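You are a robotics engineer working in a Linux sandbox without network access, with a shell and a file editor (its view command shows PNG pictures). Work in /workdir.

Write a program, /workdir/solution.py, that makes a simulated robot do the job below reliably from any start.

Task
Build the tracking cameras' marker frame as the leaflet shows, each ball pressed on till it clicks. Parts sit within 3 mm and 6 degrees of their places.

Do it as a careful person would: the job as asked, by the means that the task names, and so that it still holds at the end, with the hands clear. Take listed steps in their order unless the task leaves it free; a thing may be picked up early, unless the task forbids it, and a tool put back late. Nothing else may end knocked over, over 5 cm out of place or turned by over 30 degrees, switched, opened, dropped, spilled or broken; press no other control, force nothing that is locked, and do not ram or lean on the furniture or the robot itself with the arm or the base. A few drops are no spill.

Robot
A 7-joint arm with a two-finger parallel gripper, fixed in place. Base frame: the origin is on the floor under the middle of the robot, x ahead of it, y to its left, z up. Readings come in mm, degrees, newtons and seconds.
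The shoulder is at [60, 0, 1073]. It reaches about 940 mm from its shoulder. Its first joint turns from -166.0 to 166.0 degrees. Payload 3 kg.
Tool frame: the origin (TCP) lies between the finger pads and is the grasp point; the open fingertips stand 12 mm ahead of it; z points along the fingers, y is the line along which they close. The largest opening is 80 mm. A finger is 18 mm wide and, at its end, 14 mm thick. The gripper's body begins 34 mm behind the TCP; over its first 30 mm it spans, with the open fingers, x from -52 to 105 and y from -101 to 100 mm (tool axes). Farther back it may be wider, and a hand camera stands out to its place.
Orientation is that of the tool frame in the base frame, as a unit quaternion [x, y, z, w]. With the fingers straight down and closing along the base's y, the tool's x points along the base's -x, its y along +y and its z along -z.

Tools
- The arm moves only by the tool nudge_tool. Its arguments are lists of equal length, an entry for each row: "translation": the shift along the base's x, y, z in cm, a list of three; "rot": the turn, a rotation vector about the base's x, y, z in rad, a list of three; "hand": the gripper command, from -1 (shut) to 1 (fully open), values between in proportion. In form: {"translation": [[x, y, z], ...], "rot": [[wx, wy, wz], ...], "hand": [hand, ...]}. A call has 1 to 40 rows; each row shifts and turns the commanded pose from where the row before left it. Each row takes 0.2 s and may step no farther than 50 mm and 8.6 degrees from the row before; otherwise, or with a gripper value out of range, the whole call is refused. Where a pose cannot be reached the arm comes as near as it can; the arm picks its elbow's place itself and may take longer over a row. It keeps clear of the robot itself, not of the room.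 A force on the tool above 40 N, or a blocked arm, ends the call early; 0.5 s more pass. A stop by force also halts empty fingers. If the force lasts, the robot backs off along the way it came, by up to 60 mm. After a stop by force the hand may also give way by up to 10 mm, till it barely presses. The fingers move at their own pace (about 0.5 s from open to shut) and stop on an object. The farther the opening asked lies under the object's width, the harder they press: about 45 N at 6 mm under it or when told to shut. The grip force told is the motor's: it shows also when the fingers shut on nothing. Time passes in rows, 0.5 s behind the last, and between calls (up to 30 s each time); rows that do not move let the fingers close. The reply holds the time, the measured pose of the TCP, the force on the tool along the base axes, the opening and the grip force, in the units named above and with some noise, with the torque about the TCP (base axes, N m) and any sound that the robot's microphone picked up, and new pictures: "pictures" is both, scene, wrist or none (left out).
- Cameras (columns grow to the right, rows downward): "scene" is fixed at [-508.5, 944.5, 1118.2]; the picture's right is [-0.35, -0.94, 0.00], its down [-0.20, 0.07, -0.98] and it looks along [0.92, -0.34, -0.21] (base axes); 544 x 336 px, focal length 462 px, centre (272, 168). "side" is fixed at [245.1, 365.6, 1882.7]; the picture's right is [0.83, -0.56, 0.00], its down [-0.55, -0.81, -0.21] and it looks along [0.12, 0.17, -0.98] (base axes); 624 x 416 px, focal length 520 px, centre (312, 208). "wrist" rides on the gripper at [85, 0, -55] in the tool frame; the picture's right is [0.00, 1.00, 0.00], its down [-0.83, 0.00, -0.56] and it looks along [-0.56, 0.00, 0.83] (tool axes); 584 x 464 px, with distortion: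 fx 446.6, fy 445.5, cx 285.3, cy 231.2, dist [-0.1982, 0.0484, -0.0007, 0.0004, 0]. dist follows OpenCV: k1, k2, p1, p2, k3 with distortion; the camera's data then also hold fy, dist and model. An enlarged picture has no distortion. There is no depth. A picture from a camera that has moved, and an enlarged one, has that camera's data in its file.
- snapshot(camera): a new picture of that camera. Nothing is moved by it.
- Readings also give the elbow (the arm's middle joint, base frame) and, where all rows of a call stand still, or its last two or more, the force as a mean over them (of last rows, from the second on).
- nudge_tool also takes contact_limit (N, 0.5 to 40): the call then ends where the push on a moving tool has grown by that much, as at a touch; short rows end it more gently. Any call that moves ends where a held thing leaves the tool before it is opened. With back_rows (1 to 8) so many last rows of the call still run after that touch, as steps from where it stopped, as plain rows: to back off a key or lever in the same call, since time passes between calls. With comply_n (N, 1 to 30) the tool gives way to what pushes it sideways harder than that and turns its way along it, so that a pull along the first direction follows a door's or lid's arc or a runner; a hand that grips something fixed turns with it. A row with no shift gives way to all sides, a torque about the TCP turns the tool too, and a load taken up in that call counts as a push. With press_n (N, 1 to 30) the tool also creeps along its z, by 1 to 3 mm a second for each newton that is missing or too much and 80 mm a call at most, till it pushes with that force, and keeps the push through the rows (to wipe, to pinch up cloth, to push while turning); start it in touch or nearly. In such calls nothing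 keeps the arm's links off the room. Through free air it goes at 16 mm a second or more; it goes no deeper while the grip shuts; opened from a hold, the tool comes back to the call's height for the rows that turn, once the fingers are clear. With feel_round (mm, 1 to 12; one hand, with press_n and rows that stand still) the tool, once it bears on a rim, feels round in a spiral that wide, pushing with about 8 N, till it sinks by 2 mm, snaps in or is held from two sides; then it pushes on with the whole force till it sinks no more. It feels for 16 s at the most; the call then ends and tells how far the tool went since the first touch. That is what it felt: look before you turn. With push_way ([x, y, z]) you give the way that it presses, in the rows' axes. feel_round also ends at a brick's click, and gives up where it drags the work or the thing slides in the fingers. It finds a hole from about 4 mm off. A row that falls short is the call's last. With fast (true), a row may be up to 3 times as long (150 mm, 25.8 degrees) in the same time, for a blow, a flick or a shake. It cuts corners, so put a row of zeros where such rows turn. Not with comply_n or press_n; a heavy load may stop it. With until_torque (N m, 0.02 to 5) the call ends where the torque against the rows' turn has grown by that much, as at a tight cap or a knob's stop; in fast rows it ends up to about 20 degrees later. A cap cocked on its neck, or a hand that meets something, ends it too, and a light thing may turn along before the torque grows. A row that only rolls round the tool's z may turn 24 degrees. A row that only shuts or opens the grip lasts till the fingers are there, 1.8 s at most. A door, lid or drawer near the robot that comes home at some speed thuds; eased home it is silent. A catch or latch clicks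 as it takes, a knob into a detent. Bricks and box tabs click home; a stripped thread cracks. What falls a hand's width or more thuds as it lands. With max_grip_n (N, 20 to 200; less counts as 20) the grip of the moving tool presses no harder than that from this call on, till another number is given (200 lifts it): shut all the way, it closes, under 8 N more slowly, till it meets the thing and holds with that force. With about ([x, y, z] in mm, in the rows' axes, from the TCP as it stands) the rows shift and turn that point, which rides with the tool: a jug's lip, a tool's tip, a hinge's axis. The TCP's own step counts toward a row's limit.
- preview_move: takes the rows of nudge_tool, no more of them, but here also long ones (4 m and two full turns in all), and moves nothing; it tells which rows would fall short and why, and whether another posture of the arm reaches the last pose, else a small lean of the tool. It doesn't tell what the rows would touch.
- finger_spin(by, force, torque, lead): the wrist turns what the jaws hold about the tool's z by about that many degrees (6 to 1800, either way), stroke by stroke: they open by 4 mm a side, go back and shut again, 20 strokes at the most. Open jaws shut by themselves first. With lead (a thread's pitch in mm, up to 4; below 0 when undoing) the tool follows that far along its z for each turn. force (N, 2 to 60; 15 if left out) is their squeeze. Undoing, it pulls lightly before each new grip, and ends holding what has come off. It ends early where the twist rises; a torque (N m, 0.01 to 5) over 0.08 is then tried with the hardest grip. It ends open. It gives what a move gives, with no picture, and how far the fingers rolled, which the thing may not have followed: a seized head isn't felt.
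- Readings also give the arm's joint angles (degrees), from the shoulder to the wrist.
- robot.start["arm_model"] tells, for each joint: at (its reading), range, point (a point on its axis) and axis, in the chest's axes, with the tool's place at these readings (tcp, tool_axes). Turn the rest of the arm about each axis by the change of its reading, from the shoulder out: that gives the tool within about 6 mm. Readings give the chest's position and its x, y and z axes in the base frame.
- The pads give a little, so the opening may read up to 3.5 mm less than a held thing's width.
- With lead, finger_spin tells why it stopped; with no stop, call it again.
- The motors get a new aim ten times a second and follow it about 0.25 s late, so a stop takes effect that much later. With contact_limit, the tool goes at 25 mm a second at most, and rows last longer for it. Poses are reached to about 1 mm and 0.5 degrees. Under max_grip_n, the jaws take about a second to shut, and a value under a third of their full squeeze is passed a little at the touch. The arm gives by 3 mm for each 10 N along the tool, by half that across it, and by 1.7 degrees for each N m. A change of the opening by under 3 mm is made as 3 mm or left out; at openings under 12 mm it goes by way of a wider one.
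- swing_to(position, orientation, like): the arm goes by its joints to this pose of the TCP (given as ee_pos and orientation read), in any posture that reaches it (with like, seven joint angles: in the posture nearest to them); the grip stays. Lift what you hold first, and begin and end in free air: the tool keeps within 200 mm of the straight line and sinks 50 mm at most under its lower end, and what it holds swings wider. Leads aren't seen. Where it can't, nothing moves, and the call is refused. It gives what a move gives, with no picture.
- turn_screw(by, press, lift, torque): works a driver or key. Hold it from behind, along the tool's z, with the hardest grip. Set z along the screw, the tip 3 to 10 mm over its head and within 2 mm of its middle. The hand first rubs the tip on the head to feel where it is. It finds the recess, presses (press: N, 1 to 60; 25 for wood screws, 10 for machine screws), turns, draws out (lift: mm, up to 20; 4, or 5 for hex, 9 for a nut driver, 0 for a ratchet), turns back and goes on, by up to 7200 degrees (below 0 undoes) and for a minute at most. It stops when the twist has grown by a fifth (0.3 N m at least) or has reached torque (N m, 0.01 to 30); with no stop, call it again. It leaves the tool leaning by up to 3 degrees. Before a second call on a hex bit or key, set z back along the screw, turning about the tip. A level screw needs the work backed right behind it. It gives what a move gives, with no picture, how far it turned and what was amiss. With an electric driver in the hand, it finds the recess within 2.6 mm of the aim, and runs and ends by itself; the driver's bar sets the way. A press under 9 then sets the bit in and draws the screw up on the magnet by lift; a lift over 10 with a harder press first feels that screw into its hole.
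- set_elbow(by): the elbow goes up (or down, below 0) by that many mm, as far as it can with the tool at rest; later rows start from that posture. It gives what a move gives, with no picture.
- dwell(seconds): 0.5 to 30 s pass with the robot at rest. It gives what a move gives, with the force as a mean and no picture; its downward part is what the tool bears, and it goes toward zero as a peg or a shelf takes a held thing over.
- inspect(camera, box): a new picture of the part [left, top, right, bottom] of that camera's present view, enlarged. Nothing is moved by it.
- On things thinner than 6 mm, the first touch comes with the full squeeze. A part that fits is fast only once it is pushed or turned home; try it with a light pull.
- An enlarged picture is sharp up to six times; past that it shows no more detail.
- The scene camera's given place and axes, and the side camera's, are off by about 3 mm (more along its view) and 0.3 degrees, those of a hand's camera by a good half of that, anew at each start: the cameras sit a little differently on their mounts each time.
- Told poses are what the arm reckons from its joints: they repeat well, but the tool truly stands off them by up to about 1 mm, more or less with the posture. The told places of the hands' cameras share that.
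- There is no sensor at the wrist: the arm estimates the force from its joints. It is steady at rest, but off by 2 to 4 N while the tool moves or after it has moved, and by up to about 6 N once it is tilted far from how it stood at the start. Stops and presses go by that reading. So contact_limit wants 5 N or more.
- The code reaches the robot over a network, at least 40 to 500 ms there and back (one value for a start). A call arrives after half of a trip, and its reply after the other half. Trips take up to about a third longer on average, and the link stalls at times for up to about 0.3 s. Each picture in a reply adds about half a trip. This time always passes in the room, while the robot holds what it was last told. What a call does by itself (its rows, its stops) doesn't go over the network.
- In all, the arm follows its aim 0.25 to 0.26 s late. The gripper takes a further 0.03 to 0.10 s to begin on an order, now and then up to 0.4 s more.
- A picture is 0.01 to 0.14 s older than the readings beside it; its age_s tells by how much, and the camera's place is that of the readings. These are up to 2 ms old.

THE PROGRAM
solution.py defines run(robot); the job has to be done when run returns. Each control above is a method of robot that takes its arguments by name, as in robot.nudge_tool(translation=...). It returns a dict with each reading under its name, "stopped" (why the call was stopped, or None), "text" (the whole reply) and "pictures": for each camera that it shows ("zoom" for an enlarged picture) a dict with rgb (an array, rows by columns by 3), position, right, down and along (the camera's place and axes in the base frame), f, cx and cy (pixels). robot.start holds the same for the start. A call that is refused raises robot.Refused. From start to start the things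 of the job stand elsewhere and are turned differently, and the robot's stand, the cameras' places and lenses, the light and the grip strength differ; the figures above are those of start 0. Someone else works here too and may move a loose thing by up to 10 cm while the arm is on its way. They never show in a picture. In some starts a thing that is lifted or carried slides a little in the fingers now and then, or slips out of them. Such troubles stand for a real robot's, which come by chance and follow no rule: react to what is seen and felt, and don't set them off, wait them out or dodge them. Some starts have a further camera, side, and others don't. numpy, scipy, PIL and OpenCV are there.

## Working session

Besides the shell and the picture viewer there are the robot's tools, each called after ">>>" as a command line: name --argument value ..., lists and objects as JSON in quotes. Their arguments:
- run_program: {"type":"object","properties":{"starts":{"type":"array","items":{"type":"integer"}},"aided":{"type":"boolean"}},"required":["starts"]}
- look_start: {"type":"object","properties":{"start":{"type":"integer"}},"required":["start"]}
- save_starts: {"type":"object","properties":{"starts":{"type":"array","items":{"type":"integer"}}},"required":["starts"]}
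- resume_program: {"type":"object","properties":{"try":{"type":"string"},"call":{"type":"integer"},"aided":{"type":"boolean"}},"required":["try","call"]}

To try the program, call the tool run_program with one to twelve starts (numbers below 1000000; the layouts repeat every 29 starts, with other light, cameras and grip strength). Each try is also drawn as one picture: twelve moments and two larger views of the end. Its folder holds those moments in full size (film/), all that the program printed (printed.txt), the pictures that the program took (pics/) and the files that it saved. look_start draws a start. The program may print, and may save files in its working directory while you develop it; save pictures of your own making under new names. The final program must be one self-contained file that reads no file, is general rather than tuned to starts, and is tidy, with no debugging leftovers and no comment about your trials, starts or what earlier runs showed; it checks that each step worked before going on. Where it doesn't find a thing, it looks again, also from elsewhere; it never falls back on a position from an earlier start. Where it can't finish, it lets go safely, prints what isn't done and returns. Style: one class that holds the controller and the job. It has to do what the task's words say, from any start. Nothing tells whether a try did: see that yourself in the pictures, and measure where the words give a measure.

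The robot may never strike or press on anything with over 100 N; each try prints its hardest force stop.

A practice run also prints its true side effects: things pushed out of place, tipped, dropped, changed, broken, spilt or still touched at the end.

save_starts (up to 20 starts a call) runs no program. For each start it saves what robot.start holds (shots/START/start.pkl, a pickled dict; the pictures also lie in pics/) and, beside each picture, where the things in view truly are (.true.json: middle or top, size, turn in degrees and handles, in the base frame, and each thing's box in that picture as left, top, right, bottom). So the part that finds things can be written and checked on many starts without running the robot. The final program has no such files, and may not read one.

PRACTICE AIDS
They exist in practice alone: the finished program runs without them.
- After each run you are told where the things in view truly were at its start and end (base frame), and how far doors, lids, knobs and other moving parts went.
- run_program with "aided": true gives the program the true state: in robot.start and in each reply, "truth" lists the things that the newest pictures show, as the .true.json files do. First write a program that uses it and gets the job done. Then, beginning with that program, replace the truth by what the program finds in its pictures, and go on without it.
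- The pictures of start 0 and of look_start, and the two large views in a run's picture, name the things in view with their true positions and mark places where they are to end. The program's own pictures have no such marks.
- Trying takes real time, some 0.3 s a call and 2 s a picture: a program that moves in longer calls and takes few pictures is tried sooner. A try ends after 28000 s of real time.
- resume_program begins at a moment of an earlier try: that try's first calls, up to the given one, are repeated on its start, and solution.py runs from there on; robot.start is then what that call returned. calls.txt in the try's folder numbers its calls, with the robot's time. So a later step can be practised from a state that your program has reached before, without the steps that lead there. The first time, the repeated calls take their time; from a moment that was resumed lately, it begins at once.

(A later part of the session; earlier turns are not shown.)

>>> run_program --starts '[169,170,171,172,173,174,175,176,177,178,179,180]'

```text
start 169: the program ran to its end; ended at 687 s after 456 calls; force stops 0; side effects: none; picture: runs/043_start169/film.png
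truly, at the start (base frame, mm): corner block middle [346.0, 497.0, 784.0], turned -130.0 degrees; red arm middle [405.0, 571.0, 784.0], turned -38.0 degrees; green arm middle [297.0, 723.0, 784.0], turned 121.0 degrees; green post middle [619.0, 341.0, 823.0], turned -40.0 degrees; blue post middle [661.0, 306.0, 838.0], turned -40.0 degrees; red post middle [587.0, 437.0, 805.0], turned 32.0 degrees; marker ball middle [665.0, 224.0, 811.0], turned -40.0 degrees; marker ball middle [623.0, 260.0, 811.0], turned -40.0 degrees; marker ball middle [581.0, 295.0, 811.0], turned -40.0 degrees; marker holder middle [642.0, 283.0, 788.0], turned -40.0 degrees
truly, at the end (base frame, mm): corner block middle [364.0, 477.0, 784.0], turned 0.0 degrees; red arm middle [471.0, 477.0, 784.0], turned 0.0 degrees; green arm middle [364.0, 564.0, 784.0], turned 90.0 degrees; green post middle [365.0, 613.0, 821.0], turned -45.0 degrees; blue post middle [363.0, 477.0, 836.0], turned -45.0 degrees; red post middle [540.0, 476.0, 809.0], turned 32.0 degrees; marker ball middle [365.0, 613.0, 874.0], turned -45.0 degrees; marker ball middle [363.0, 477.0, 904.0], turned -15.0 degrees; marker ball middle [540.0, 476.0, 849.0], turned -15.0 degrees; charging plug middle [559.0, 683.0, 778.0], turned 141.0 degrees; marker holder middle [642.0, 283.0, 788.0], turned -40.0 degrees
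Setback: the red arm is not where it was.
The frame is built.
cpu 187

start 170: the program ran to its end; ended at 714 s after 441 calls; force stops 0; side effects: none; picture: runs/043_start170/film.png
truly, at the start (base frame, mm): corner block middle [586.0, 494.0, 784.0], turned -178.0 degrees; red arm middle [351.0, 646.0, 784.0], turned 112.0 degrees; green arm middle [436.0, 537.0, 784.0], turned -121.0 degrees; green post middle [685.0, 352.0, 823.0], turned -49.0 degrees; blue post middle [721.0, 311.0, 838.0], turned -49.0 degrees; red post middle [800.0, 319.0, 805.0], turned -56.0 degrees; marker ball middle [712.0, 230.0, 811.0], turned -49.0 degrees; marker ball middle [676.0, 271.0, 811.0], turned -49.0 degrees; marker ball middle [640.0, 313.0, 811.0], turned -49.0 degrees; marker holder middle [699.0, 291.0, 788.0], turned -49.0 degrees
truly, at the end (base frame, mm): corner block middle [587.0, 534.0, 784.0], turned 138.0 degrees; red arm middle [508.0, 605.0, 784.0], turned 138.0 degrees; green arm middle [528.0, 470.0, 784.0], turned -133.0 degrees; green post middle [496.0, 434.0, 821.0], turned -60.0 degrees; blue post middle [587.0, 533.0, 836.0], turned -42.0 degrees; red post middle [457.0, 651.0, 809.0], turned -69.0 degrees; marker ball middle [457.0, 651.0, 849.0], turned -43.0 degrees; marker ball middle [587.0, 533.0, 904.0], turned -44.0 degrees; marker ball middle [496.0, 434.0, 874.0], turned -43.0 degrees; charging plug middle [700.0, 683.0, 778.0], turned 141.0 degrees; leaflet middle [512.0, 890.0, 907.0], turned -35.0 degrees; marker holder middle [699.0, 291.0, 788.0], turned -49.0 degrees
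Setback: the fingers did not get down to the green arm.
The frame is built.
cpu 116

start 171: the program ran to its end; ended at 688 s after 465 calls; force stops 0; side effects: none; picture: runs/043_start171/film.png
truly, at the start (base frame, mm): corner block middle [509.0, 589.0, 784.0], turned 11.0 degrees; red arm middle [292.0, 589.0, 784.0], turned -33.0 degrees; green arm middle [352.0, 754.0, 784.0], turned -27.0 degrees; green post middle [698.0, 425.0, 823.0], turned -20.0 degrees; blue post middle [749.0, 406.0, 838.0], turned -20.0 degrees; red post middle [536.0, 422.0, 805.0], turned 155.0 degrees; marker ball middle [781.0, 331.0, 811.0], turned -20.0 degrees; marker ball middle [729.0, 349.0, 811.0], turned -20.0 degrees; marker ball middle [677.0, 368.0, 811.0], turned -20.0 degrees
truly, at the end (base frame, mm): corner block middle [409.0, 510.0, 784.0], turned -4.0 degrees; red arm middle [515.0, 502.0, 784.0], turned -4.0 degrees; green arm middle [414.0, 596.0, 784.0], turned 87.0 degrees; green post middle [418.0, 645.0, 821.0], turned -19.0 degrees; blue post middle [409.0, 510.0, 836.0], turned -20.0 degrees; red post middle [584.0, 497.0, 809.0], turned 151.0 degrees; marker ball middle [409.0, 510.0, 904.0], turned -19.0 degrees; marker ball middle [584.0, 497.0, 849.0], turned -49.0 degrees; marker ball middle [418.0, 645.0, 874.0], turned -4.0 degrees; charging plug middle [630.0, 683.0, 778.0], turned 141.0 degrees; leaflet middle [469.0, 903.0, 907.0], turned -47.0 degrees; marker holder middle [739.0, 378.0, 788.0], turned -20.0 degrees
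The frame is built.
cpu 141

start 172: the program ran to its end; ended at 671 s after 416 calls; force stops 0; side effects: none; picture: runs/043_start172/film.png
truly, at the start (base frame, mm): corner block middle [450.0, 555.0, 784.0], turned -62.0 degrees; red arm middle [199.0, 765.0, 784.0], turned 9.0 degrees; green arm middle [370.0, 683.0, 784.0], turned 17.0 degrees; green post middle [583.0, 458.0, 823.0], turned -72.0 degrees; blue post middle [599.0, 405.0, 838.0], turned -72.0 degrees; red post middle [722.0, 341.0, 805.0], turned 50.0 degrees; marker ball middle [559.0, 335.0, 811.0], turned -72.0 degrees; marker ball middle [542.0, 387.0, 811.0], turned -72.0 degrees; marker ball middle [525.0, 440.0, 811.0], turned -72.0 degrees; marker holder middle [571.0, 396.0, 788.0], turned -72.0 degrees
truly, at the end (base frame, mm): corner block middle [369.0, 557.0, 784.0], turned 10.0 degrees; red arm middle [474.0, 575.0, 784.0], turned 10.0 degrees; green arm middle [354.0, 642.0, 784.0], turned 100.0 degrees; green post middle [347.0, 691.0, 821.0], turned -80.0 degrees; blue post middle [369.0, 556.0, 836.0], turned -80.0 degrees; red post middle [542.0, 587.0, 809.0], turned 61.0 degrees; marker ball middle [347.0, 691.0, 874.0], turned -20.0 degrees; marker ball middle [542.0, 587.0, 849.0], turned -65.0 degrees; marker ball middle [369.0, 556.0, 904.0], turned -80.0 degrees; charging plug middle [594.0, 718.0, 778.0], turned 141.0 degrees; marker holder middle [571.0, 396.0, 788.0], turned -72.0 degrees; leaflet middle [459.0, 945.0, 907.0], turned -50.0 degrees
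The frame is built.
cpu 119

start 173: the program ran to its end; ended at 671 s after 481 calls; force stops 0; side effects: none; picture: runs/043_start173/film.png
truly, at the start (base frame, mm): corner block middle [295.0, 480.0, 784.0], turned -34.0 degrees; red arm middle [130.0, 715.0, 784.0], turned -178.0 degrees; green arm middle [289.0, 641.0, 784.0], turned 143.0 degrees; green post middle [562.0, 316.0, 823.0], turned -60.0 degrees; blue post middle [589.0, 268.0, 838.0], turned -60.0 degrees; red post middle [485.0, 513.0, 805.0], turned -112.0 degrees; marker ball middle [564.0, 191.0, 811.0], turned -60.0 degrees; marker ball middle [537.0, 238.0, 811.0], turned -60.0 degrees; marker ball middle [509.0, 286.0, 811.0], turned -60.0 degrees; marker holder middle [563.0, 253.0, 788.0], turned -60.0 degrees
truly, at the end (base frame, mm): corner block middle [295.0, 482.0, 784.0], turned 22.0 degrees; red arm middle [394.0, 523.0, 784.0], turned 22.0 degrees; green arm middle [262.0, 562.0, 784.0], turned 113.0 degrees; green post middle [243.0, 607.0, 821.0], turned -67.0 degrees; blue post middle [295.0, 482.0, 836.0], turned -67.0 degrees; red post middle [458.0, 549.0, 809.0], turned -105.0 degrees; marker ball middle [458.0, 549.0, 849.0], turned -53.0 degrees; marker ball middle [295.0, 482.0, 904.0], turned -52.0 degrees; marker ball middle [243.0, 607.0, 874.0], turned -52.0 degrees; charging plug middle [524.0, 648.0, 778.0], turned 141.0 degrees; leaflet middle [323.0, 852.0, 907.0], turned -54.0 degrees
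The frame is built.
cpu 145

start 174: the program ran to its end; ended at 727 s after 451 calls; force stops 0; side effects: none; picture: runs/043_start174/film.png
truly, at the start (base frame, mm): corner block middle [337.0, 597.0, 784.0], turned -24.0 degrees; red arm middle [214.0, 697.0, 784.0], turned -82.0 degrees; green arm middle [396.0, 722.0, 784.0], turned -33.0 degrees; green post middle [530.0, 498.0, 823.0], turned -61.0 degrees; blue post middle [556.0, 450.0, 838.0], turned -61.0 degrees; red post middle [640.0, 303.0, 805.0], turned -98.0 degrees; marker ball middle [531.0, 373.0, 811.0], turned -61.0 degrees; marker ball middle [504.0, 421.0, 811.0], turned -61.0 degrees; marker ball middle [477.0, 469.0, 811.0], turned -61.0 degrees
truly, at the end (base frame, mm): corner block middle [338.0, 598.0, 784.0], turned 2.0 degrees; red arm middle [446.0, 602.0, 784.0], turned 2.0 degrees; green arm middle [335.0, 685.0, 784.0], turned 93.0 degrees; green post middle [332.0, 734.0, 821.0], turned -57.0 degrees; blue post middle [339.0, 598.0, 836.0], turned -58.0 degrees; red post middle [514.0, 604.0, 809.0], turned -97.0 degrees; marker ball middle [332.0, 734.0, 874.0], turned -12.0 degrees; marker ball middle [514.0, 604.0, 849.0], turned -58.0 degrees; marker ball middle [339.0, 598.0, 904.0], turned -73.0 degrees; charging plug middle [559.0, 754.0, 778.0], turned 141.0 degrees; marker holder middle [530.0, 436.0, 788.0], turned -61.0 degrees; leaflet middle [392.0, 975.0, 907.0], turned -38.0 degrees
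The frame is built.
cpu 114

start 175: the program ran to its end; ended at 711 s after 425 calls; force stops 0; side effects: none; picture: runs/043_start175/film.png
truly, at the start (base frame, mm): corner block middle [473.0, 378.0, 784.0], turned 56.0 degrees; red arm middle [279.0, 518.0, 784.0], turned 147.0 degrees; green arm middle [486.0, 516.0, 784.0], turned -48.0 degrees; green post middle [689.0, 343.0, 823.0], turned -10.0 degrees; blue post middle [743.0, 334.0, 838.0], turned -10.0 degrees; red post middle [633.0, 115.0, 805.0], turned 73.0 degrees; marker ball middle [787.0, 265.0, 811.0], turned -10.0 degrees; marker ball middle [733.0, 274.0, 811.0], turned -10.0 degrees; marker ball middle [679.0, 284.0, 811.0], turned -10.0 degrees
truly, at the end (base frame, mm): corner block middle [433.0, 356.0, 784.0], turned 30.0 degrees; red arm middle [526.0, 409.0, 784.0], turned 29.0 degrees; green arm middle [389.0, 432.0, 784.0], turned 120.0 degrees; green post middle [364.0, 474.0, 821.0], turned -15.0 degrees; blue post middle [433.0, 356.0, 836.0], turned -15.0 degrees; red post middle [585.0, 443.0, 809.0], turned 73.0 degrees; marker ball middle [585.0, 443.0, 849.0], turned -31.0 degrees; marker ball middle [364.0, 474.0, 874.0], turned 15.0 degrees; marker ball middle [433.0, 356.0, 904.0], turned -31.0 degrees; charging plug middle [595.0, 577.0, 778.0], turned 141.0 degrees; marker holder middle [738.0, 304.0, 788.0], turned -10.0 degrees; leaflet middle [434.0, 824.0, 907.0], turned -60.0 degrees
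The frame is built.
cpu 106

start 176: the program ran to its end; ended at 568 s after 372 calls; force stops 0; side effects: none; picture: runs/043_start176/film.png
truly, at the start (base frame, mm): corner block middle [555.0, 484.0, 784.0], turned -168.0 degrees; red arm middle [171.0, 705.0, 784.0], turned 128.0 degrees; green arm middle [353.0, 488.0, 784.0], turned -67.0 degrees; green post middle [578.0, 305.0, 823.0], turned -46.0 degrees; blue post middle [616.0, 266.0, 838.0], turned -46.0 degrees; red post middle [713.0, 454.0, 805.0], turned -137.0 degrees; marker ball middle [612.0, 185.0, 811.0], turned -46.0 degrees; marker ball middle [573.0, 224.0, 811.0], turned -46.0 degrees; marker ball middle [535.0, 264.0, 811.0], turned -46.0 degrees; marker holder middle [595.0, 245.0, 788.0], turned -46.0 degrees
truly, at the end (base frame, mm): corner block middle [455.0, 445.0, 784.0], turned -6.0 degrees; red arm middle [562.0, 433.0, 784.0], turned -6.0 degrees; green arm middle [465.0, 532.0, 784.0], turned 84.0 degrees; green post middle [470.0, 581.0, 821.0], turned -52.0 degrees; blue post middle [455.0, 445.0, 836.0], turned -51.0 degrees; red post middle [630.0, 426.0, 809.0], turned -39.0 degrees; marker ball middle [455.0, 445.0, 904.0], turned -36.0 degrees; marker ball middle [630.0, 426.0, 849.0], turned -37.0 degrees; marker ball middle [470.0, 581.0, 874.0], turned -21.0 degrees; charging plug middle [559.0, 683.0, 778.0], turned 141.0 degrees; marker holder middle [595.0, 245.0, 788.0], turned -46.0 degrees
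The frame is built.
cpu 112

start 177: the program ran to its end; ended at 601 s after 405 calls; force stops 0; side effects: none; picture: runs/043_start177/film.png
truly, at the start (base frame, mm): corner block middle [357.0, 695.0, 784.0], turned -44.0 degrees; red arm middle [461.0, 508.0, 784.0], turned -87.0 degrees; green arm middle [236.0, 744.0, 784.0], turned -99.0 degrees; green post middle [608.0, 357.0, 823.0], turned -50.0 degrees; blue post middle [643.0, 315.0, 838.0], turned -50.0 degrees; red post middle [581.0, 486.0, 805.0], turned 82.0 degrees; marker ball middle [633.0, 234.0, 811.0], turned -50.0 degrees; marker ball middle [597.0, 276.0, 811.0], turned -50.0 degrees; marker ball middle [562.0, 318.0, 811.0], turned -50.0 degrees; marker holder middle [620.0, 295.0, 788.0], turned -50.0 degrees
truly, at the end (base frame, mm): corner block middle [356.0, 559.0, 784.0], turned -35.0 degrees; red arm middle [444.0, 497.0, 784.0], turned -35.0 degrees; green arm middle [407.0, 629.0, 784.0], turned 55.0 degrees; green post middle [435.0, 669.0, 821.0], turned -50.0 degrees; blue post middle [357.0, 559.0, 836.0], turned -50.0 degrees; red post middle [500.0, 457.0, 809.0], turned 77.0 degrees; marker ball middle [435.0, 669.0, 874.0], turned -35.0 degrees; marker ball middle [500.0, 457.0, 849.0], turned -49.0 degrees; marker ball middle [357.0, 559.0, 904.0], turned -35.0 degrees; charging plug middle [594.0, 718.0, 778.0], turned 141.0 degrees; marker holder middle [620.0, 295.0, 788.0], turned -50.0 degrees; leaflet middle [436.0, 956.0, 907.0], turned -39.0 degrees
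The frame is built.
cpu 131

start 178: the program ran to its end; ended at 686 s after 476 calls; force stops 0; side effects: none; picture: runs/043_start178/film.png
truly, at the start (base frame, mm): corner block middle [351.0, 668.0, 784.0], turned -108.0 degrees; red arm middle [176.0, 731.0, 784.0], turned -26.0 degrees; green arm middle [254.0, 829.0, 784.0], turned 2.0 degrees; green post middle [580.0, 434.0, 823.0], turned -53.0 degrees; blue post middle [614.0, 391.0, 838.0], turned -53.0 degrees; red post middle [522.0, 526.0, 805.0], turned 179.0 degrees; marker ball middle [599.0, 310.0, 811.0], turned -53.0 degrees; marker ball middle [566.0, 354.0, 811.0], turned -53.0 degrees; marker ball middle [533.0, 398.0, 811.0], turned -53.0 degrees
truly, at the end (base frame, mm): corner block middle [346.0, 572.0, 784.0], turned 2.0 degrees; red arm middle [453.0, 576.0, 784.0], turned 2.0 degrees; green arm middle [343.0, 658.0, 784.0], turned 92.0 degrees; green post middle [341.0, 707.0, 821.0], turned -58.0 degrees; blue post middle [346.0, 571.0, 836.0], turned -58.0 degrees; red post middle [522.0, 579.0, 809.0], turned -178.0 degrees; marker ball middle [346.0, 571.0, 904.0], turned -73.0 degrees; marker ball middle [522.0, 579.0, 849.0], turned -58.0 degrees; marker ball middle [341.0, 707.0, 874.0], turned -13.0 degrees; charging plug middle [524.0, 789.0, 778.0], turned 141.0 degrees; marker holder middle [590.0, 372.0, 788.0], turned -53.0 degrees
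The frame is built.
cpu 174

start 179: the program ran to its end; ended at 734 s after 454 calls; force stops 0; side effects: none; picture: runs/043_start179/film.png
truly, at the start (base frame, mm): corner block middle [360.0, 535.0, 784.0], turned -178.0 degrees; red arm middle [174.0, 768.0, 784.0], turned -152.0 degrees; green arm middle [277.0, 646.0, 784.0], turned 72.0 degrees; green post middle [495.0, 415.0, 823.0], turned -42.0 degrees; blue post middle [535.0, 378.0, 838.0], turned -42.0 degrees; red post middle [671.0, 239.0, 805.0], turned -2.0 degrees; marker ball middle [536.0, 297.0, 811.0], turned -42.0 degrees; marker ball middle [495.0, 334.0, 811.0], turned -42.0 degrees; marker ball middle [454.0, 371.0, 811.0], turned -42.0 degrees; marker holder middle [515.0, 356.0, 788.0], turned -42.0 degrees
truly, at the end (base frame, mm): corner block middle [342.0, 512.0, 784.0], turned 26.0 degrees; red arm middle [438.0, 558.0, 784.0], turned 26.0 degrees; green arm middle [304.0, 591.0, 784.0], turned 116.0 degrees; green post middle [282.0, 635.0, 821.0], turned -49.0 degrees; blue post middle [342.0, 512.0, 836.0], turned -49.0 degrees; red post middle [500.0, 588.0, 809.0], turned -8.0 degrees; marker ball middle [282.0, 635.0, 874.0], turned -49.0 degrees; marker ball middle [342.0, 512.0, 904.0], turned -49.0 degrees; marker ball middle [500.0, 588.0, 849.0], turned -49.0 degrees; charging plug middle [559.0, 683.0, 778.0], turned 141.0 degrees; marker holder middle [515.0, 356.0, 788.0], turned -42.0 degrees; leaflet middle [417.0, 927.0, 907.0], turned -30.0 degrees
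Setback: the red arm is not where it was.
The frame is built.
cpu 190

start 180: the program ran to its end; ended at 1202 s after 530 calls; force stops 0; side effects: none; picture: runs/043_start180/film.png
truly, at the start (base frame, mm): corner block middle [753.0, 325.0, 784.0], turned 95.0 degrees; red arm middle [753.0, 530.0, 784.0], turned -107.0 degrees; green arm middle [894.0, 303.0, 784.0], turned -73.0 degrees; green post middle [769.0, 65.0, 823.0], turned -73.0 degrees; blue post middle [785.0, 12.0, 838.0], turned -73.0 degrees; red post middle [851.0, 144.0, 805.0], turned 56.0 degrees; marker ball middle [743.0, -57.0, 811.0], turned -73.0 degrees; marker ball middle [728.0, -5.0, 811.0], turned -73.0 degrees; marker ball middle [712.0, 48.0, 811.0], turned -73.0 degrees
truly, at the end (base frame, mm): corner block middle [834.0, 218.0, 784.0], turned 125.0 degrees; red arm middle [715.0, 282.0, 784.0], turned -87.0 degrees; green arm middle [751.0, 325.0, 784.0], turned -74.0 degrees; green post middle [769.0, 65.0, 823.0], turned -73.0 degrees; blue post middle [785.0, 12.0, 838.0], turned -73.0 degrees; red post middle [851.0, 144.0, 805.0], turned 56.0 degrees; marker ball middle [743.0, -57.0, 811.0], turned -73.0 degrees; marker ball middle [728.0, -5.0, 811.0], turned -73.0 degrees; marker ball middle [712.0, 48.0, 811.0], turned -73.0 degrees; marker holder middle [756.0, 4.0, 788.0], turned -73.0 degrees; charging plug middle [1028.0, 187.0, 778.0], turned 96.0 degrees; leaflet middle [1068.0, 484.0, 907.0], turned -89.0 degrees
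Setback: the green arm cannot be reached.
Setback: the green arm cannot be reached.
Setback: the green arm cannot be reached.
Setback: the green arm cannot be reached.
Setback: the green arm cannot be reached.
Setback: the green arm cannot be reached.
Setback: the green arm cannot be reached.
Setback: the green arm cannot be reached.
Setback: the green arm cannot be reached.
Setback: the green arm cannot be reached.
Setback: the green arm cannot be reached.
Setback: the green arm cannot be reached.
Setback: the green arm cannot be reached.
Setback: the fingers did not get down to the block.
Setback: the green arm cannot be reached.
Setback: the green arm cannot be reached.
Not fitted: red arm, green arm, blue post, green post, red post, first ball, second ball, third ball.
cpu 521
```

```bash
cd /workdir; cut -c1-230 runs/043_start180/trace.txt | head -90
```

```text
[18 p8] SURVEY cpu 18.2 table 770.8 ll967,487,0 hh761,6,0 bb756,328,0 ra780,614,0 ga881,367,0 bp790,15,6 gp775,65,6 rp857,145,0 fb747,-56,22 sb716,50,22 tb732,-5,22
[63 p14] CALIB table 774.70 sup 0.94 mount [-0.99 -1.09 -1.37] [ 0.04 -0.04 -0.05]
[80 p22] SURVEY cpu 2.7 table 774.7 ll967,487,0 hh757,4,0 bb755,325,0 ra780,605,0 ga877,358,0 bp786,13,6 gp770,65,6 rp852,144,0 fb743,-58,22 sb712,48,22 tb727,-4,22
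[80 p22] SITE () () cost 27.7 cpu 25.7 grip [25.46 25.46 15.  ] tilt 0 [754.6 324.9] 94 -> [814.6 224.9] 124
[80 p22] DRAG green arm
[80 p22] TAKE ('green arm',) () cost 2.7 cpu 0.0 grip [63.01  0.24 33.6 ] tilt 35 [877.43 358.06] -73 -> [816.5  409.89] -73
[120 p23]    loc green arm 1 d [-5.53 -3.81  0.  ] 1.72 sup 0.54 z 0.00
[130 p23]    sink 3.0/12.0 lag 0.8 F [-0.3, -1.7, 3.6] drift [-0.4  1.3]
[157 p31] SURVEY cpu 4.7 table 774.7 ll974,490,0 hh756,4,0 bb754,325,0 ra778,610,0 ga829,406,0 bp785,13,6 gp771,65,6 rp852,144,0 fb743,-58,22 sb711,48,22 tb728,-4,22
[157 p31] SITE () () cost 27.2 cpu 26.8 grip [25.46 25.46 15.  ] tilt 0 [754.37 325.42] 94 -> [834.37 225.42] 124
[157 p31] TAKE ('block',) () cost 27.2 cpu 0.0 grip [25.46 25.46 15.  ] tilt 0 [754.37 325.42] 94 -> [834.37 225.42] 124
[193 p32]    loc block 1 d [-1.24  0.26  0.  ] 0.09 sup 0.95 z 0.00
[200 p33]    loc block 1 d [0.51 0.73 0.  ] -0.03 sup 0.81 z 0.00
[202 p33]    width 45.8 F [-0.9, -1.8, 2.0] q [27 58  0 70  0 52 68]
[215 p34]    loc block 1 d [0.19 0.66 0.  ] 0.21 sup 0.92 z 0.00
[215 p34] PARK ('red arm',) () cost 4.3 cpu 1.2 grip [150.   0.  16.] tilt -10 [778.17 610.49] -107 -> [698.17 370.49] -87
[215 p34] DRAG red arm
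[215 p34] TAKE ('red arm',) () cost 1.2 cpu 0.0 grip [82.88  0.21 33.6 ] tilt 35 [778.17 610.49] -107 -> [747.45 536.62] -107
[223 p35]    loc red arm 1 d [ 1.01 -0.75  0.  ] 0.06 sup 0.52 z 0.00
[233 p35]    sink 3.9/12.0 lag 1.8 F [-0.7, -2.8, 5.9] drift [0.3 0. ]
[262 p43] SURVEY cpu 4.5 table 774.7 ll969,485,0 hh757,4,0 bb835,226,0 ra751,545,0 ga829,406,0 bp785,13,6 gp770,66,6 rp852,144,0 fb743,-58,22 sb712,48,22 tb728,-4,22
[262 p43] SITE () () cost 24.3 cpu 31.2 grip [25.46 25.46 15.  ] tilt 0 [834.52 225.69] 124 -> [834.52 225.69] 124
[262 p43] PARK ('red arm',) () cost 2.3 cpu 1.5 grip [102.8   0.   16. ] tilt -10 [751.05 545.07] -107 -> [711.05 365.07] -87
[262 p43] TAKE ('red arm',) () cost 2.3 cpu 0.0 grip [102.8   0.   16. ] tilt -10 [751.05 545.07] -107 -> [711.05 365.07] -87
[298 p44]    loc red arm 1 d [ 0.38 -0.9   0.  ] 0.01 sup 0.99 z 0.00
[304 p45]    loc red arm 1 d [ 0.27 -0.44  0.  ] -0.00 sup 1.00 z 0.00
[307 p45]    width 25.9 F [1.1, 0.9, 0.5] q [ 33  64   0  61   9  47 -46]
[313 p45]    rows True 16 z 26/38 dq [-4.  0.  5. -0. -5. -0.  3.]
[314 p46]    grip red arm d [-0.15  0.26  0.  ] [-0.   -0.    0.16] tcp [103.29   0.04  16.  ] 
[321 p46]    sink 6.5/12.0 lag 2.0 F [0.1, -0.1, 3.3] drift [ 0.1 -0.4]
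[326 p46] SET [711.05 365.07 774.7 ] False
[326 p46] PARK ('green arm',) () cost inf cpu 0.7 grip [32.  0. 16.] tilt -10 [829.33 406.23] -72 -> [689.33 106.23] 48
[326 p46] DRAG green arm
[326 p46] TAKE ('green arm',) () cost 0.9 cpu 0.0 grip [63.08  0.23 33.6 ] tilt 35 [829.33 406.23] -72 -> [749.82 415.01] -72
[332 p47]    loc green arm 1 d [-0.11 -0.95  0.  ] 0.01 sup 0.67 z 0.00
[344 p47]    sink 4.6/12.0 lag 3.0 F [-0.4, -2.9, 8.6] drift [0.2 0.1]
[371 p55] SURVEY cpu 3.8 table 774.7 ll963,485,0 hh757,4,0 bb836,223,0 ra712,365,0 ga764,419,0 bp786,14,6 gp770,65,6 rp852,144,0 fb743,-58,22 sb712,49,22 tb728,-4,22
[371 p55] SITE () () cost 27.1 cpu 20.9 grip [25.46 25.46 15.  ] tilt 0 [836.42 222.99] 124 -> [836.42 222.99] 139
[371 p55] TAKE ('block',) () cost 27.1 cpu 0.0 grip [25.46 25.46 15.  ] tilt 0 [836.42 222.99] 124 -> [836.42 222.99] 139
[402 p56]    loc block 1 d [3.08 0.66 0.  ] -0.04 sup 0.94 z 0.00
[409 p57]    loc block 1 d [-0.34 -0.7   0.  ] 0.02 sup 0.64 z 0.00
[412 p57]    width 45.8 F [-0.7, -1.8, 0.4] q [18 64  0 59  0 57 28]
[426 p58]    loc block 1 d [0.38 0.06 0.  ] -1.05 sup 0.95 z 0.00
[426 p58] PARK ('green arm',) () cost 5.7 cpu 1.1 grip [63.2  0.  16. ] tilt 22 [764.29 418.66] -74 -> [684.29 518.66] -74
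[426 p58] DRAG green arm
[426 p58] TAKE ('green arm',) () cost 0.7 cpu 0.0 grip [63.92  3.64 33.07] tilt 20 [764.29 418.66] -74 -> [739.3  381.05] -74
[434 p59]    loc green arm 1 d [  0.37 -10.85   0.  ] 0.26 sup 0.99 z 0.00
[444 p59]    sink 3.1/12.0 lag 1.8 F [0.5, -1.3, 6.6] drift [0.2 0.3]
[468 p67] SURVEY cpu 3.9 table 774.7 ll964,484,0 hh757,4,0 bb836,223,0 ra712,366,0 ga735,386,0 bp786,13,6 gp771,65,6 rp852,144,0 fb743,-57,22 sb712,48,22 tb728,-5,22
[468 p67] SITE () () cost 35.0 cpu 19.1 grip [25.46 25.46 15.  ] tilt 0 [835.85 222.56] 139 -> [815.85 202.56] 124
[468 p67] TAKE ('block',) () cost 35.0 cpu 0.0 grip [25.46 25.46 15.  ] tilt 0 [835.85 222.56] 139 -> [815.85 202.56] 124
[498 p68]    loc block 1 d [ 0.09 -0.31  0.  ] 0.19 sup 0.95 z 0.00
[504 p69]    loc block 1 d [0.54 0.3  0.  ] -0.29 sup 0.65 z 0.00
[507 p69]    width 45.8 F [-0.8, -0.7, 0.8] q [16 63  1 60 -1 56 13]
[519 p70]    loc block 1 d [-0.32 -1.55  0.  ] 1.47 sup 0.92 z 0.00
[519 p70] PARK ('green arm',) () cost 10.1 cpu 1.2 grip [63.2  0.  16. ] tilt 10 [734.65 386.36] -74 -> [694.65 466.36] -54
Setback: the green arm cannot be reached.
[541 p78] SURVEY cpu 4.6 table 774.7 ll972,488,0 hh757,4,0 bb816,204,0 ra712,365,0 ga734,386,0 bp786,13,6 gp770,65,6 rp852,144,0 fb743,-57,22 sb712,48,22 tb728,-4,22
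[541 p78] SITE () () cost 31.5 cpu 20.2 grip [25.46 25.46 15.  ] tilt 0 [816.29 203.69] 125 -> [816.29 203.69] 125
[541 p78] PARK ('green arm',) () cost 10.3 cpu 1.0 grip [63.2  0.  16. ] tilt 10 [734.41 385.89] -74 -> [694.41 465.89] -54
Setback: the green arm cannot be reached.
[584 p86] SURVEY cpu 3.9 table 774.7 ll972,487,0 hh757,4,0 bb816,204,0 ra712,364,0 ga735,386,0 bp786,13,6 gp771,64,6 rp853,143,0 fb743,-58,22 sb712,48,22 tb729,-5,22
[584 p86] SITE () () cost 31.1 cpu 18.3 grip [25.46 25.46 15.  ] tilt 0 [815.74 203.76] 126 -> [835.74 203.76] 126
[584 p86] TAKE ('block',) () cost 31.1 cpu 0.0 grip [25.46 25.46 15.  ] tilt 0 [815.74 203.76] 126 -> [835.74 203.76] 126
[614 p87]    loc block 1 d [0.   0.07 0.  ] -0.02 sup 0.94 z 0.00
[621 p88]    loc block 1 d [-0.34  0.1   0.  ] -0.06 sup 0.63 z 0.00
[624 p88]    width 45.8 F [1.1, 0.8, 1.1] q [16 58  0 71  0 51 26]
[636 p89]    loc block 1 d [ 0.19 -0.38  0.  ] -0.24 sup 0.93 z 0.00
[636 p89] PARK ('green arm',) () cost 10.6 cpu 0.8 grip [63.2  0.  16. ] tilt 22 [734.66 385.59] -74 -> [694.66 525.59] -74
Setback: the green arm cannot be reached.
[658 p97] SURVEY cpu 3.7 table 774.7 ll969,487,0 hh757,4,0 bb836,204,0 ra712,365,0 ga734,386,0 bp787,12,6 gp770,65,6 rp852,144,0 fb743,-57,22 sb712,48,22 tb728,-4,22
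[658 p97] SITE () () cost 28.8 cpu 16.3 grip [25.46 25.46 15.  ] tilt 0 [835.71 203.96] 125 -> [835.71 203.96] 125
[658 p97] PARK ('green arm',) () cost 10.8 cpu 0.9 grip [47.6  0.  16. ] tilt 10 [734.35 385.81] -74 -> [694.35 445.81] -34
Setback: the green arm cannot be reached.
[695 p105] SURVEY cpu 3.8 table 774.7 ll969,487,0 hh757,4,0 bb836,204,0 ra713,365,0 ga734,386,0 bp786,13,6 gp771,65,6 rp853,144,0 fb743,-58,22 sb712,49,22 tb728,-4,22
[695 p105] SITE () () cost 28.8 cpu 17.1 grip [25.46 25.46 15.  ] tilt 0 [835.56 204.13] 125 -> [835.56 204.13] 125
[695 p105] PARK ('green arm',) () cost 10.6 cpu 0.8 grip [63.2  0.  16. ] tilt 22 [734.17 385.99] -74 -> [694.17 525.99] -74
Setback: the green arm cannot be reached.
[732 p113] SURVEY cpu 2.2 table 774.7 ll969,487,0 hh754,7,0 bb836,203,0 ra712,365,0 ga734,385,0 bp784,16,6 gp770,65,6 rp852,144,0 fb741,-55,22 sb709,51,22 tb728,-4,22
[732 p113] SITE () () cost 29.2 cpu 15.9 grip [25.46 25.46 15.  ] tilt 0 [835.74 203.49] 125 -> [835.74 203.49] 125
[732 p113] PARK ('green arm',) () cost 10.6 cpu 0.8 grip [63.2  0.  16. ] tilt 22 [734.44 385.35] -74 -> [694.44 525.35] -74
Setback: the green arm cannot be reached.
[768 p121] SURVEY cpu 3.3 table 774.7 ll971,486,0 hh756,3,0 bb835,204,0 ra712,366,0 ga735,386,0 bp785,12,6 gp771,65,6 rp852,144,0 fb743,-58,22 sb711,48,22 tb728,-4,22
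[768 p121] SITE () () cost 28.7 cpu 15.3 grip [25.46 25.46 15.  ] tilt 0 [835.41 203.66] 125 -> [835.41 203.66] 125
[768 p121] PARK ('green arm',) () cost 10.7 cpu 0.7 grip [63.2  0.  16. ] tilt 22 [734.58 385.98] -74 -> [694.58 525.98] -74
Setback: the green arm cannot be reached.
[804 p129] SURVEY cpu 3.4 table 774.7 ll972,487,0 hh758,4,0 bb836,204,0 ra712,365,0 ga734,386,0 bp788,13,6 gp770,65,6 rp852,144,0 fb745,-57,22 sb713,48,22 tb728,-4,22
[804 p129] SITE () () cost 28.7 cpu 17.0 grip [25.46 25.46 15.  ] tilt 0 [835.95 203.84] 125 -> [835.95 203.84] 125
[804 p129] PARK ('green arm',) () cost 10.6 cpu 0.9 grip [63.2  0.  16. ] tilt 22 [734.34 385.95] -74 -> [694.34 525.95] -74
Setback: the green arm cannot be reached.
```

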